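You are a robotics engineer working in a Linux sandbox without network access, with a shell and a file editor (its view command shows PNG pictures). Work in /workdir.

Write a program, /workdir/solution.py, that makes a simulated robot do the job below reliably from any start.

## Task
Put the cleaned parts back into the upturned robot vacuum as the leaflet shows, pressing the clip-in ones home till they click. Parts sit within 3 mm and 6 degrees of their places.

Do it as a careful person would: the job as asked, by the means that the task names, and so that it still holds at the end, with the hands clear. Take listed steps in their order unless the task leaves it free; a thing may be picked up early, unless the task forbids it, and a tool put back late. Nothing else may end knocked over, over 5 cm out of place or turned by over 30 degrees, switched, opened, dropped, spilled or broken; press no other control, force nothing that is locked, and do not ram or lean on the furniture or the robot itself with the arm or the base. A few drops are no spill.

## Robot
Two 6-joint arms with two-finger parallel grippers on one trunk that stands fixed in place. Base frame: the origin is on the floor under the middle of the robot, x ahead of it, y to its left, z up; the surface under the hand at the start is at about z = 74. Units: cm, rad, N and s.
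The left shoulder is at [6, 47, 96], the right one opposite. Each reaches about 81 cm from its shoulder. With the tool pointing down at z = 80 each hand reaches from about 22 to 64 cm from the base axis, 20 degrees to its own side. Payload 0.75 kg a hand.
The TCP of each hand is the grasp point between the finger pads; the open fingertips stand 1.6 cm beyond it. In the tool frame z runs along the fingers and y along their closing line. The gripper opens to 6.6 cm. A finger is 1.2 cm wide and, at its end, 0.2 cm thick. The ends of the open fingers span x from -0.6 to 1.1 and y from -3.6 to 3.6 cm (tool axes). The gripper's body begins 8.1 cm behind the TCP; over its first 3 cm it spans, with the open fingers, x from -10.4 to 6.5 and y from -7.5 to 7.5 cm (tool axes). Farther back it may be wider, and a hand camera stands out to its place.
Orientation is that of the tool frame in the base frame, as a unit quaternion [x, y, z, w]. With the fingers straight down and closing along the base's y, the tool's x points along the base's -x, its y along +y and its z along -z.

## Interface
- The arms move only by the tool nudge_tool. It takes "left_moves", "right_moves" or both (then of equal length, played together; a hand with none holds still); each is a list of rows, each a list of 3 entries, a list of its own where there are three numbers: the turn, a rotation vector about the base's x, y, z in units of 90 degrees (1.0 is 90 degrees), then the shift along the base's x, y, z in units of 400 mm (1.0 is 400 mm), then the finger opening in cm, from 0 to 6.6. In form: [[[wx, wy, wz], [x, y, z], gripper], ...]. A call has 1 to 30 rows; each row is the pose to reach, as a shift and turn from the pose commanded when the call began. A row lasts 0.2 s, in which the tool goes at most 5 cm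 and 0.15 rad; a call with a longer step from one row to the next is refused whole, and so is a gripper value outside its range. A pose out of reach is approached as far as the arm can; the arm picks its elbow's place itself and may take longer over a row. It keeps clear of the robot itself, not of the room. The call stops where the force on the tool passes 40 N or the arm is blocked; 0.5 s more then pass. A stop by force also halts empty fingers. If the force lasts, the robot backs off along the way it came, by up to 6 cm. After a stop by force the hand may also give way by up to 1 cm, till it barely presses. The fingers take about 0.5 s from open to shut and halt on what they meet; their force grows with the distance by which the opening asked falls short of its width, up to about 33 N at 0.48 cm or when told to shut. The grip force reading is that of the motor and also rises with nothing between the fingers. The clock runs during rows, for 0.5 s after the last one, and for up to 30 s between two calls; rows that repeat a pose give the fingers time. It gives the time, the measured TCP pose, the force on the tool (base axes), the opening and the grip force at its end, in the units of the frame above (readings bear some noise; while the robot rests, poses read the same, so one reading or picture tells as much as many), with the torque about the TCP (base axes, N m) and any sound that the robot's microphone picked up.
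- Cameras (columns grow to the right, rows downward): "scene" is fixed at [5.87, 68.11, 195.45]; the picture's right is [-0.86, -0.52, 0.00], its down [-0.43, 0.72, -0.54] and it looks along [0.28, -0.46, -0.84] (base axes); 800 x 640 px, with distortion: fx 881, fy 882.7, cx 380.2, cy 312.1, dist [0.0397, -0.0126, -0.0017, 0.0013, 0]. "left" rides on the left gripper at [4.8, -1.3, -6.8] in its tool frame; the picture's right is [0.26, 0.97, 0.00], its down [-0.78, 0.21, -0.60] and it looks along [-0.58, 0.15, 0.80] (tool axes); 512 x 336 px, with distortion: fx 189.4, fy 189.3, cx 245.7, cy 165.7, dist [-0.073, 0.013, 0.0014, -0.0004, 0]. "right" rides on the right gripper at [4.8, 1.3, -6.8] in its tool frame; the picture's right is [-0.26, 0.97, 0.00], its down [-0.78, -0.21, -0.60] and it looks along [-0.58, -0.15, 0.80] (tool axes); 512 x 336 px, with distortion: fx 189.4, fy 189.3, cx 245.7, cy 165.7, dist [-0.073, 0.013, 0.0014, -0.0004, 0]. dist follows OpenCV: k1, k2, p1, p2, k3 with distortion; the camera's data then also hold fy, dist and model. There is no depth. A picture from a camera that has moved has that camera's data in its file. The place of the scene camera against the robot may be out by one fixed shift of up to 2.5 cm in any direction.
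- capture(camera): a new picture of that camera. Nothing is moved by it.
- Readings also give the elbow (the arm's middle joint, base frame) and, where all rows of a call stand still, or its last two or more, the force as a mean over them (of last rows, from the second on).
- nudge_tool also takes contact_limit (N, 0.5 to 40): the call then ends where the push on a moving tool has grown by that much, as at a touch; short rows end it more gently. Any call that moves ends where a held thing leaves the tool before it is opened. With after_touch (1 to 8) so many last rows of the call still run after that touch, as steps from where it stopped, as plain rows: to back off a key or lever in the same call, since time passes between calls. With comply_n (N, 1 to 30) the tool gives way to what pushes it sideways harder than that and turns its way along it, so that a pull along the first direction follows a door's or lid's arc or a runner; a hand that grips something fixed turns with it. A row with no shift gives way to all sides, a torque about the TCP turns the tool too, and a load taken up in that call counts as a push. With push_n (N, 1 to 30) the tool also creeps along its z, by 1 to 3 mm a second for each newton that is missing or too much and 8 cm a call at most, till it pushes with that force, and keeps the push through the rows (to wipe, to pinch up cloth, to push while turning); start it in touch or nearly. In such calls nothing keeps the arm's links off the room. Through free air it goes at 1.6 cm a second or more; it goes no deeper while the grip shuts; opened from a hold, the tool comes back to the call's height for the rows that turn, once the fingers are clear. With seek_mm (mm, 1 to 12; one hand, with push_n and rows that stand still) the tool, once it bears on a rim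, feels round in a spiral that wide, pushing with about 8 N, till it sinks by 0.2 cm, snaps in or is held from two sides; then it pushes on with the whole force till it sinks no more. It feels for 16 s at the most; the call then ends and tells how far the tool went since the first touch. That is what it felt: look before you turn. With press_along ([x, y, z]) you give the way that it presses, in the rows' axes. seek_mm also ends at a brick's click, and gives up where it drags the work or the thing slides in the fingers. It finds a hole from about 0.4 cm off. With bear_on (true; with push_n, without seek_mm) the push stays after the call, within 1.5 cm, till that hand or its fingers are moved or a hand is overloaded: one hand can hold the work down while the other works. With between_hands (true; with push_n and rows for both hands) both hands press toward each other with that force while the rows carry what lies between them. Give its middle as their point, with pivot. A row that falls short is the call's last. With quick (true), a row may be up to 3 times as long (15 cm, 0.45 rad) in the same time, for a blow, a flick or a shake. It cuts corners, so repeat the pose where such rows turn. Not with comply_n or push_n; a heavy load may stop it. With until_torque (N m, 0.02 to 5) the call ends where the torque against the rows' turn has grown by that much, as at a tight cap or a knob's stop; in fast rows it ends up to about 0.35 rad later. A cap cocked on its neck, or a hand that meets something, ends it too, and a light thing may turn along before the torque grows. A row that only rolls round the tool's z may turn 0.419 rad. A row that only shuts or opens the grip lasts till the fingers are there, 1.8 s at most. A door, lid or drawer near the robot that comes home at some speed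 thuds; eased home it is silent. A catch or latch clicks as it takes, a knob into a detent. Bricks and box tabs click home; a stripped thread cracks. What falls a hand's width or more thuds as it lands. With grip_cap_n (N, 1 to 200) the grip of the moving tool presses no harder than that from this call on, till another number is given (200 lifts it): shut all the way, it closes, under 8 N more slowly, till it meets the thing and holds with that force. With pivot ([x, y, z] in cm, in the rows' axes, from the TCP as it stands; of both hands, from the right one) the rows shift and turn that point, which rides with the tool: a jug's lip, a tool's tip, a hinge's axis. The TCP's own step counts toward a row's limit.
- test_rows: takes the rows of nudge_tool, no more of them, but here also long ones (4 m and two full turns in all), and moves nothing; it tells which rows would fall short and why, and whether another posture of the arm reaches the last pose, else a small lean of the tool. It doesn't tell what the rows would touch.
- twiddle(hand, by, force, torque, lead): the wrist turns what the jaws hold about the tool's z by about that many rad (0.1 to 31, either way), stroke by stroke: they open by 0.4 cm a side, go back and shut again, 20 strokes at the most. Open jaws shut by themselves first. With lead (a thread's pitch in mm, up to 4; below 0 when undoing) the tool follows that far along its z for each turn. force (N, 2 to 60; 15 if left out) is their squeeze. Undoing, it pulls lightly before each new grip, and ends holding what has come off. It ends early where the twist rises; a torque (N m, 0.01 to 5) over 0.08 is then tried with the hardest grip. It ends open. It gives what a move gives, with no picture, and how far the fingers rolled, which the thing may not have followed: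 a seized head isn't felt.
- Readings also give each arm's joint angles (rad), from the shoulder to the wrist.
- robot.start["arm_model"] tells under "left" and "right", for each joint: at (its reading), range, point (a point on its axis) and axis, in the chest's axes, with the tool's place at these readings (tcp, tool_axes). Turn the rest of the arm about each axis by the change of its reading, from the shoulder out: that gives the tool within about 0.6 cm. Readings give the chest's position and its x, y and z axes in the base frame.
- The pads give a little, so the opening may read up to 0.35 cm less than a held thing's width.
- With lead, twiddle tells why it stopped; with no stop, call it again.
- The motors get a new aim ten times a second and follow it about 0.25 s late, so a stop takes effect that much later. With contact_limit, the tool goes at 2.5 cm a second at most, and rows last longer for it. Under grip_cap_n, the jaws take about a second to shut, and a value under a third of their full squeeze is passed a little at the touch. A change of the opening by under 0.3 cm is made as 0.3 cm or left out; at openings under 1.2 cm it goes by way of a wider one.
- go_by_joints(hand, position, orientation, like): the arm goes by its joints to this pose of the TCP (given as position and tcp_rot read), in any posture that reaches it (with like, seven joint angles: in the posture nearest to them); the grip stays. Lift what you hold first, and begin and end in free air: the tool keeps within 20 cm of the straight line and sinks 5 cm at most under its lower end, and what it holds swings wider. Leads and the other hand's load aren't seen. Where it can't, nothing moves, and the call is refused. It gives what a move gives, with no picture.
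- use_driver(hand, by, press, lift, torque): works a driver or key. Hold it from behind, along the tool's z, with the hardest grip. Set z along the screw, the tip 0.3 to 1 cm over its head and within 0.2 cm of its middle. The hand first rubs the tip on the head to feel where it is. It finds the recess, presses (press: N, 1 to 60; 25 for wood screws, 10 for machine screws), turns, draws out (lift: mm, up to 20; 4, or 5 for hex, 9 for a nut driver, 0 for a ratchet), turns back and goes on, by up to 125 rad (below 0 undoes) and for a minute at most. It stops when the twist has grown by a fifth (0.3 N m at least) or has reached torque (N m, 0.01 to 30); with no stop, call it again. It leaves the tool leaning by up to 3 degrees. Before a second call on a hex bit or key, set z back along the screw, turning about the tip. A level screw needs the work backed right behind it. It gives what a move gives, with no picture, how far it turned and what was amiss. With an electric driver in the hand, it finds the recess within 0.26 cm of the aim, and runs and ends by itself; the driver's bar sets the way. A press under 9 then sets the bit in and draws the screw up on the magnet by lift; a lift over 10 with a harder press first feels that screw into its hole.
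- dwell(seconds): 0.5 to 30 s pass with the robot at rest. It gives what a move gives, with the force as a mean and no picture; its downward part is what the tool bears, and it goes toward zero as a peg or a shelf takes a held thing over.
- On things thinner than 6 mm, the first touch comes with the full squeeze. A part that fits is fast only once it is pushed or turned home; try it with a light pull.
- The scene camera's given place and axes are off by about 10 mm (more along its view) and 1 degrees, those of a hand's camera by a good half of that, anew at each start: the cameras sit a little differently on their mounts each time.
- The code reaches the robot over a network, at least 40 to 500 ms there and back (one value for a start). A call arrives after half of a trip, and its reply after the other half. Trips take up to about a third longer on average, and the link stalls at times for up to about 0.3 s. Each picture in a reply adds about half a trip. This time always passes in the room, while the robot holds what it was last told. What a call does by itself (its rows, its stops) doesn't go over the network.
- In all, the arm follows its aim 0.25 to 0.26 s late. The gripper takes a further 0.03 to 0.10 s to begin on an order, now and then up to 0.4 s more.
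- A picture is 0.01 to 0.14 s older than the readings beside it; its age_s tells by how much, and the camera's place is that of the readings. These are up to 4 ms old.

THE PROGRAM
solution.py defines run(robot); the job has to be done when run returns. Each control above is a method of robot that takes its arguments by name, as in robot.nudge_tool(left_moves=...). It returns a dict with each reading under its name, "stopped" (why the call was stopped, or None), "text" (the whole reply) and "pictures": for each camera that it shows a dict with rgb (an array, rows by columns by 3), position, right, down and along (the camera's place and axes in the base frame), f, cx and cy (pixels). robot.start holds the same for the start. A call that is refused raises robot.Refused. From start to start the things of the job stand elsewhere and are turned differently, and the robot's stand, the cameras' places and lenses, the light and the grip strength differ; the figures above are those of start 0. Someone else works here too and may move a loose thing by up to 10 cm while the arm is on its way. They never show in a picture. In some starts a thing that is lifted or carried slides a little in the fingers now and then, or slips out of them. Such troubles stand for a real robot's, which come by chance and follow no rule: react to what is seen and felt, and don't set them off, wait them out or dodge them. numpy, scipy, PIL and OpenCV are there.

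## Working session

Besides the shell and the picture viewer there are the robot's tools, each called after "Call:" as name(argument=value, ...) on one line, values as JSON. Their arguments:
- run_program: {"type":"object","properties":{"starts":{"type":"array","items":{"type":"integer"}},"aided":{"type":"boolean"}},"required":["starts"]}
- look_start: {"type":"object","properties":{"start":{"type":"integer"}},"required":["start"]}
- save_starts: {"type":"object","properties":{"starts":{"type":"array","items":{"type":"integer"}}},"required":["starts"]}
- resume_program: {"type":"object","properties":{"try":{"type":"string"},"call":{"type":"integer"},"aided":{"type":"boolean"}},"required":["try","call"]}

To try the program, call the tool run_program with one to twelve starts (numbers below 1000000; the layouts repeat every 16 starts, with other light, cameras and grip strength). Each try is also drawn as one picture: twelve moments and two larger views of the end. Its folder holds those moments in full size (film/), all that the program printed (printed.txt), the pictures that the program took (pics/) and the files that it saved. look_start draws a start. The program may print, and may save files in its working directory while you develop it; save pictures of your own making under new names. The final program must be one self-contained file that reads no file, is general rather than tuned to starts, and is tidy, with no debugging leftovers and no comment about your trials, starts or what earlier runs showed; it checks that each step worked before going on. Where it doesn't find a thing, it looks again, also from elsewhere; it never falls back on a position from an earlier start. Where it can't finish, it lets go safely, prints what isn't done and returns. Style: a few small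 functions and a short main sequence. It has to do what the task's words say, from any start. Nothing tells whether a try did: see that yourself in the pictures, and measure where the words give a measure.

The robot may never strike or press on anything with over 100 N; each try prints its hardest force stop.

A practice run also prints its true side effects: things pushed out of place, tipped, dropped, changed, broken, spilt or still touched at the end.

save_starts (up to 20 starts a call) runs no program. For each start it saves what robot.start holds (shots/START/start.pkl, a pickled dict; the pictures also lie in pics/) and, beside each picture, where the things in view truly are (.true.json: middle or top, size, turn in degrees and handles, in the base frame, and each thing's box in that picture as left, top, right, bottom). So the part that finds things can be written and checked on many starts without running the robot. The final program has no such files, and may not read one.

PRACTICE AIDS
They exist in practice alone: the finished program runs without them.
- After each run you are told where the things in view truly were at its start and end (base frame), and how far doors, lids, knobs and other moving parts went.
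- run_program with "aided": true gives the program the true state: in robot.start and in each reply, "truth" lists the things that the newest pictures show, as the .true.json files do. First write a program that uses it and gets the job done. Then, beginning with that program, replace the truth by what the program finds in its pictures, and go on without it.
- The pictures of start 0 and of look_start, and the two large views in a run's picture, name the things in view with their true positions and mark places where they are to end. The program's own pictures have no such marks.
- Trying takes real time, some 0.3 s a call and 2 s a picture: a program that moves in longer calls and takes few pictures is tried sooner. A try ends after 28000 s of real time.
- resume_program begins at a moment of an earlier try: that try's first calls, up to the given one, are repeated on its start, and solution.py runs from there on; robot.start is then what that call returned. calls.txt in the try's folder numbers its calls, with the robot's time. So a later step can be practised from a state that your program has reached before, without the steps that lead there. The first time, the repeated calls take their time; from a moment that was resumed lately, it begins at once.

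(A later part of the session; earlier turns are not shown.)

View /workdir/pics/a.png

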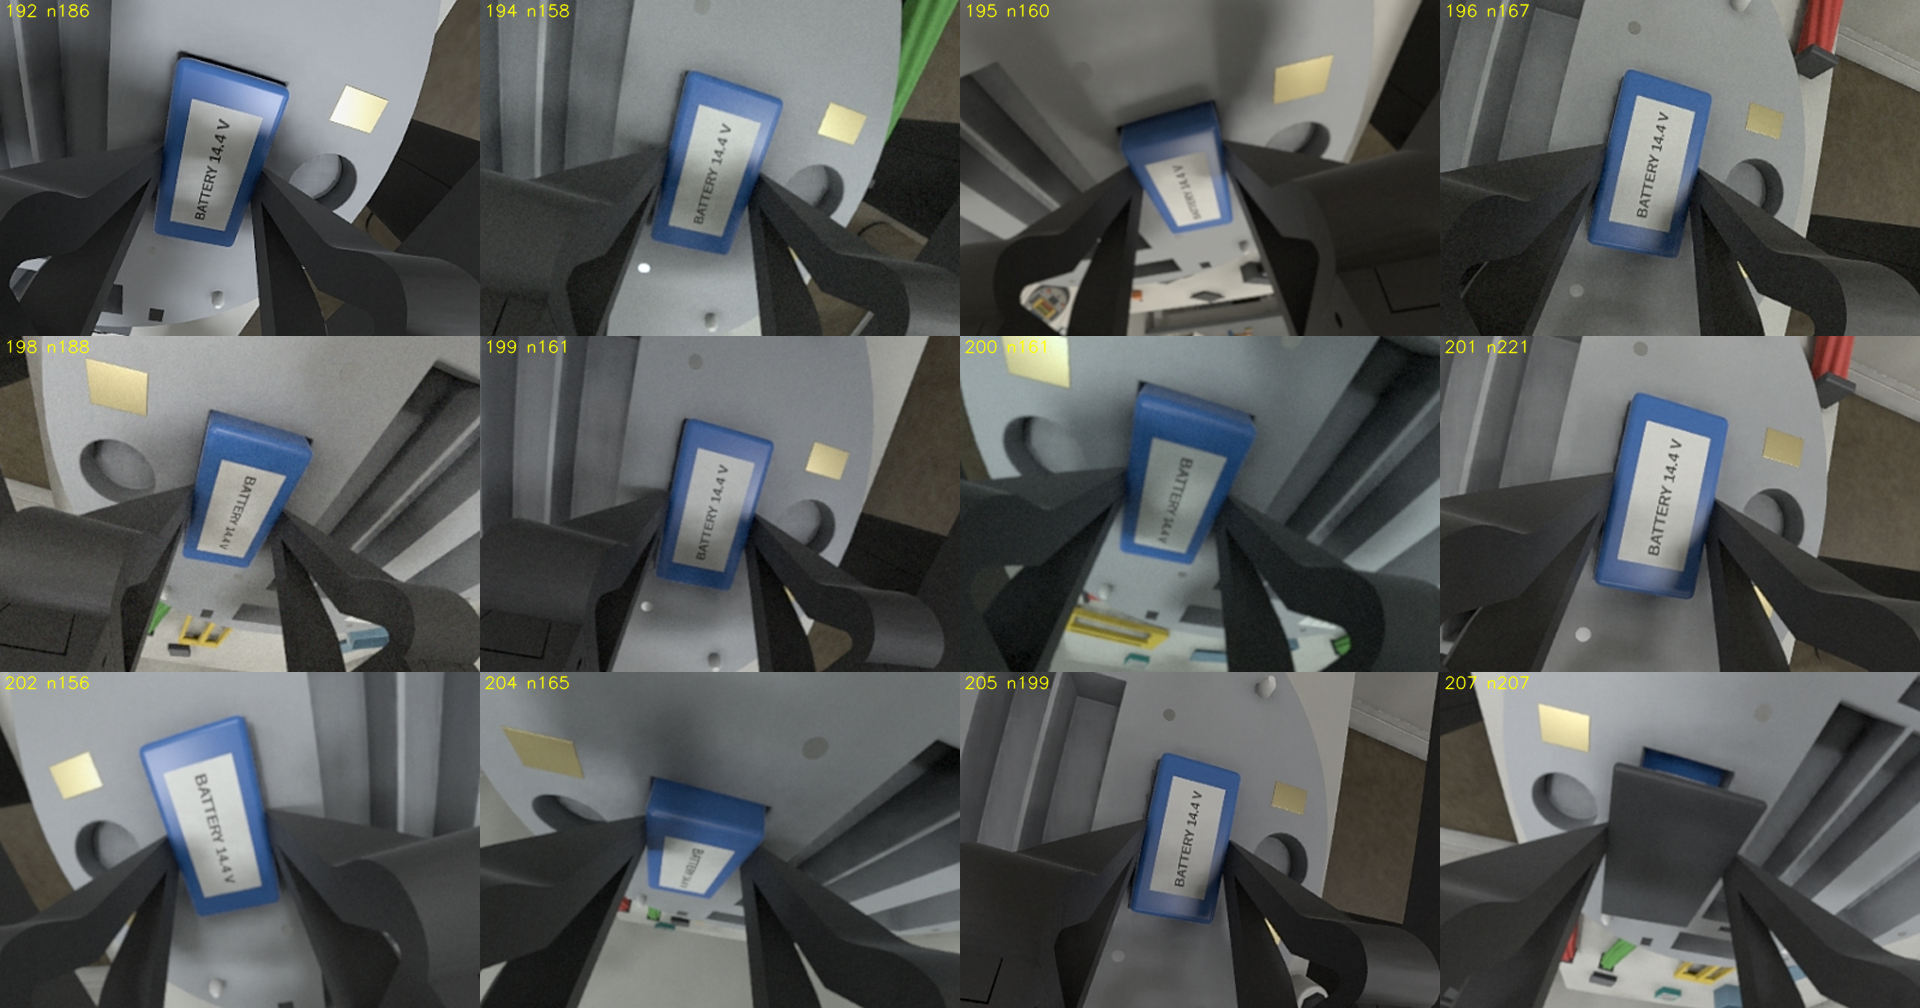

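View /workdir/pics/b.png

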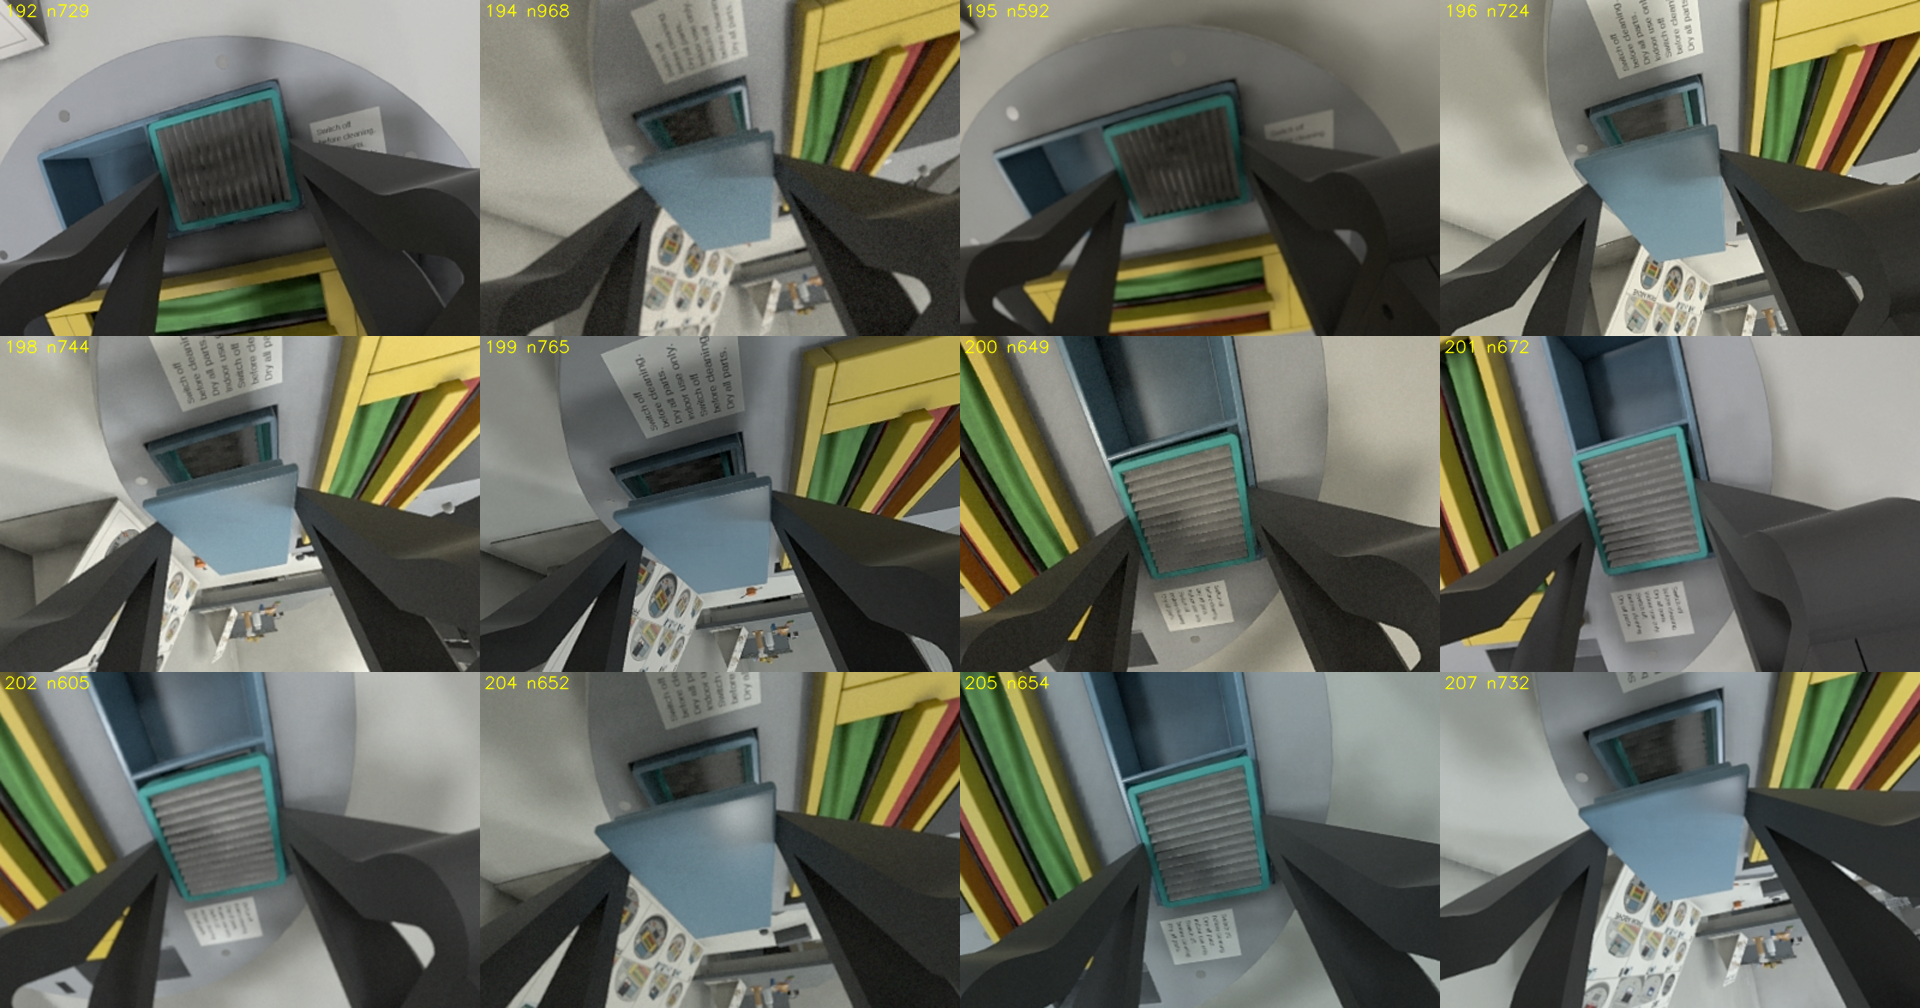

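```bash
cd /workdir; cmp solution.py runs/037_start207/solution.py && echo same; grep -n -i "^import\|^from\|trial\|layout\|debug\|todo\|earlier run\|start [0-9]\|sleep" solution.py; grep -n "#" solution.py | cut -c1-170 | head -70
```

```text
same
5:import cv2
6:import numpy as np
7:from scipy.optimize import least_squares
8:from scipy.spatial import ConvexHull
17:# ---------------------------------------------------------------- poses
101:# ---------------------------------------------------------------- edge models
103:SOLID, ROUND, MARK = range(3)   # a corner of a body, a mere outline, a line drawn on a face
105:# Least and most brightness against the table, hue, saturation, and whether it is brighter than what lies around it.
385:# ---------------------------------------------------------------- the robot's build
390:TIP = 1.6                       # the fingertips stand this far beyond the TCP
474:# ---------------------------------------------------------------- the vacuum and its parts
604:        for grasp in grasps:    # the camera ought to see the near end of a part in the hand
663:PLATES = {COVER, LID}   # upside down they look much the same, but the fingers then meet the narrower plug
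693:# ---------------------------------------------------------------- calibration
796:# ---------------------------------------------------------------- choosing grasps and routes
872:            itself = [(kind.shape, places[place])] if isinstance(kind, Kind) else []    # a fall's grasps span the whole part
894:# ---------------------------------------------------------------- moving an arm
896:PLAY = np.radians([0.3, 0.6, 0.52, 0.15, 0.14, 0.2])    # friction lets a joint trail its command by about this much
897:STIFFNESS = np.array([43, 265, 227, 10, 50, 10]) * 100  # N cm for each radian
898:CRUISE = 87.5                                           # what a hand carries travels above this height
908:        self.least_width = None     # while they hold a part, the fingers are at least this far apart
1113:# ---------------------------------------------------------------- finding the parts
1150:        self.handled = set()        # the kinds that have been in a hand, and so may have fallen over
1151:        self.earlier_clicks = 0     # those of the steps before the present one
1359:            tones *= (grid[..., 0] < bench.deck[0, 3] + 18) | (bench.inset(grid) > -2)      # the leaflet's pictures look like parts
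1435:        part.at_bay = part.kind in bench.handled    # it may have dropped in
1439:# ---------------------------------------------------------------- handling a part
1441:PADS = pose((0.3, 0, 1.2))      # where the fingers pinch, in the tool's frame
1541:    if STAND.room(goal[:3, 3]) < 7:     # keep off the robot's stand; the nearer finger pushes the part along as it shuts
1568:        if arm.width < load.grasp.release - 1:      # they are between walls, and would pull those up with them
1592:    back = -arm.tool[:3, 2] * [1, 1, abs(arm.tool[2, 1]) < 0.5]     # a finger that lies on top goes off level, and so draws it over
1638:            if part and part.kind is FOAM:          # it lies deep, so keep away from the wall that the fingers lean toward
1641:            if part and part.kind is CASSETTE:      # across its thin dividing wall
1718:# ---------------------------------------------------------------- the job
1816:    if kind is FOAM:    # its edges hardly show at the bottom of the cassette
1860:        if part.place is not None or part.kind not in bench.handled:    # else the next look is to be from another side
```

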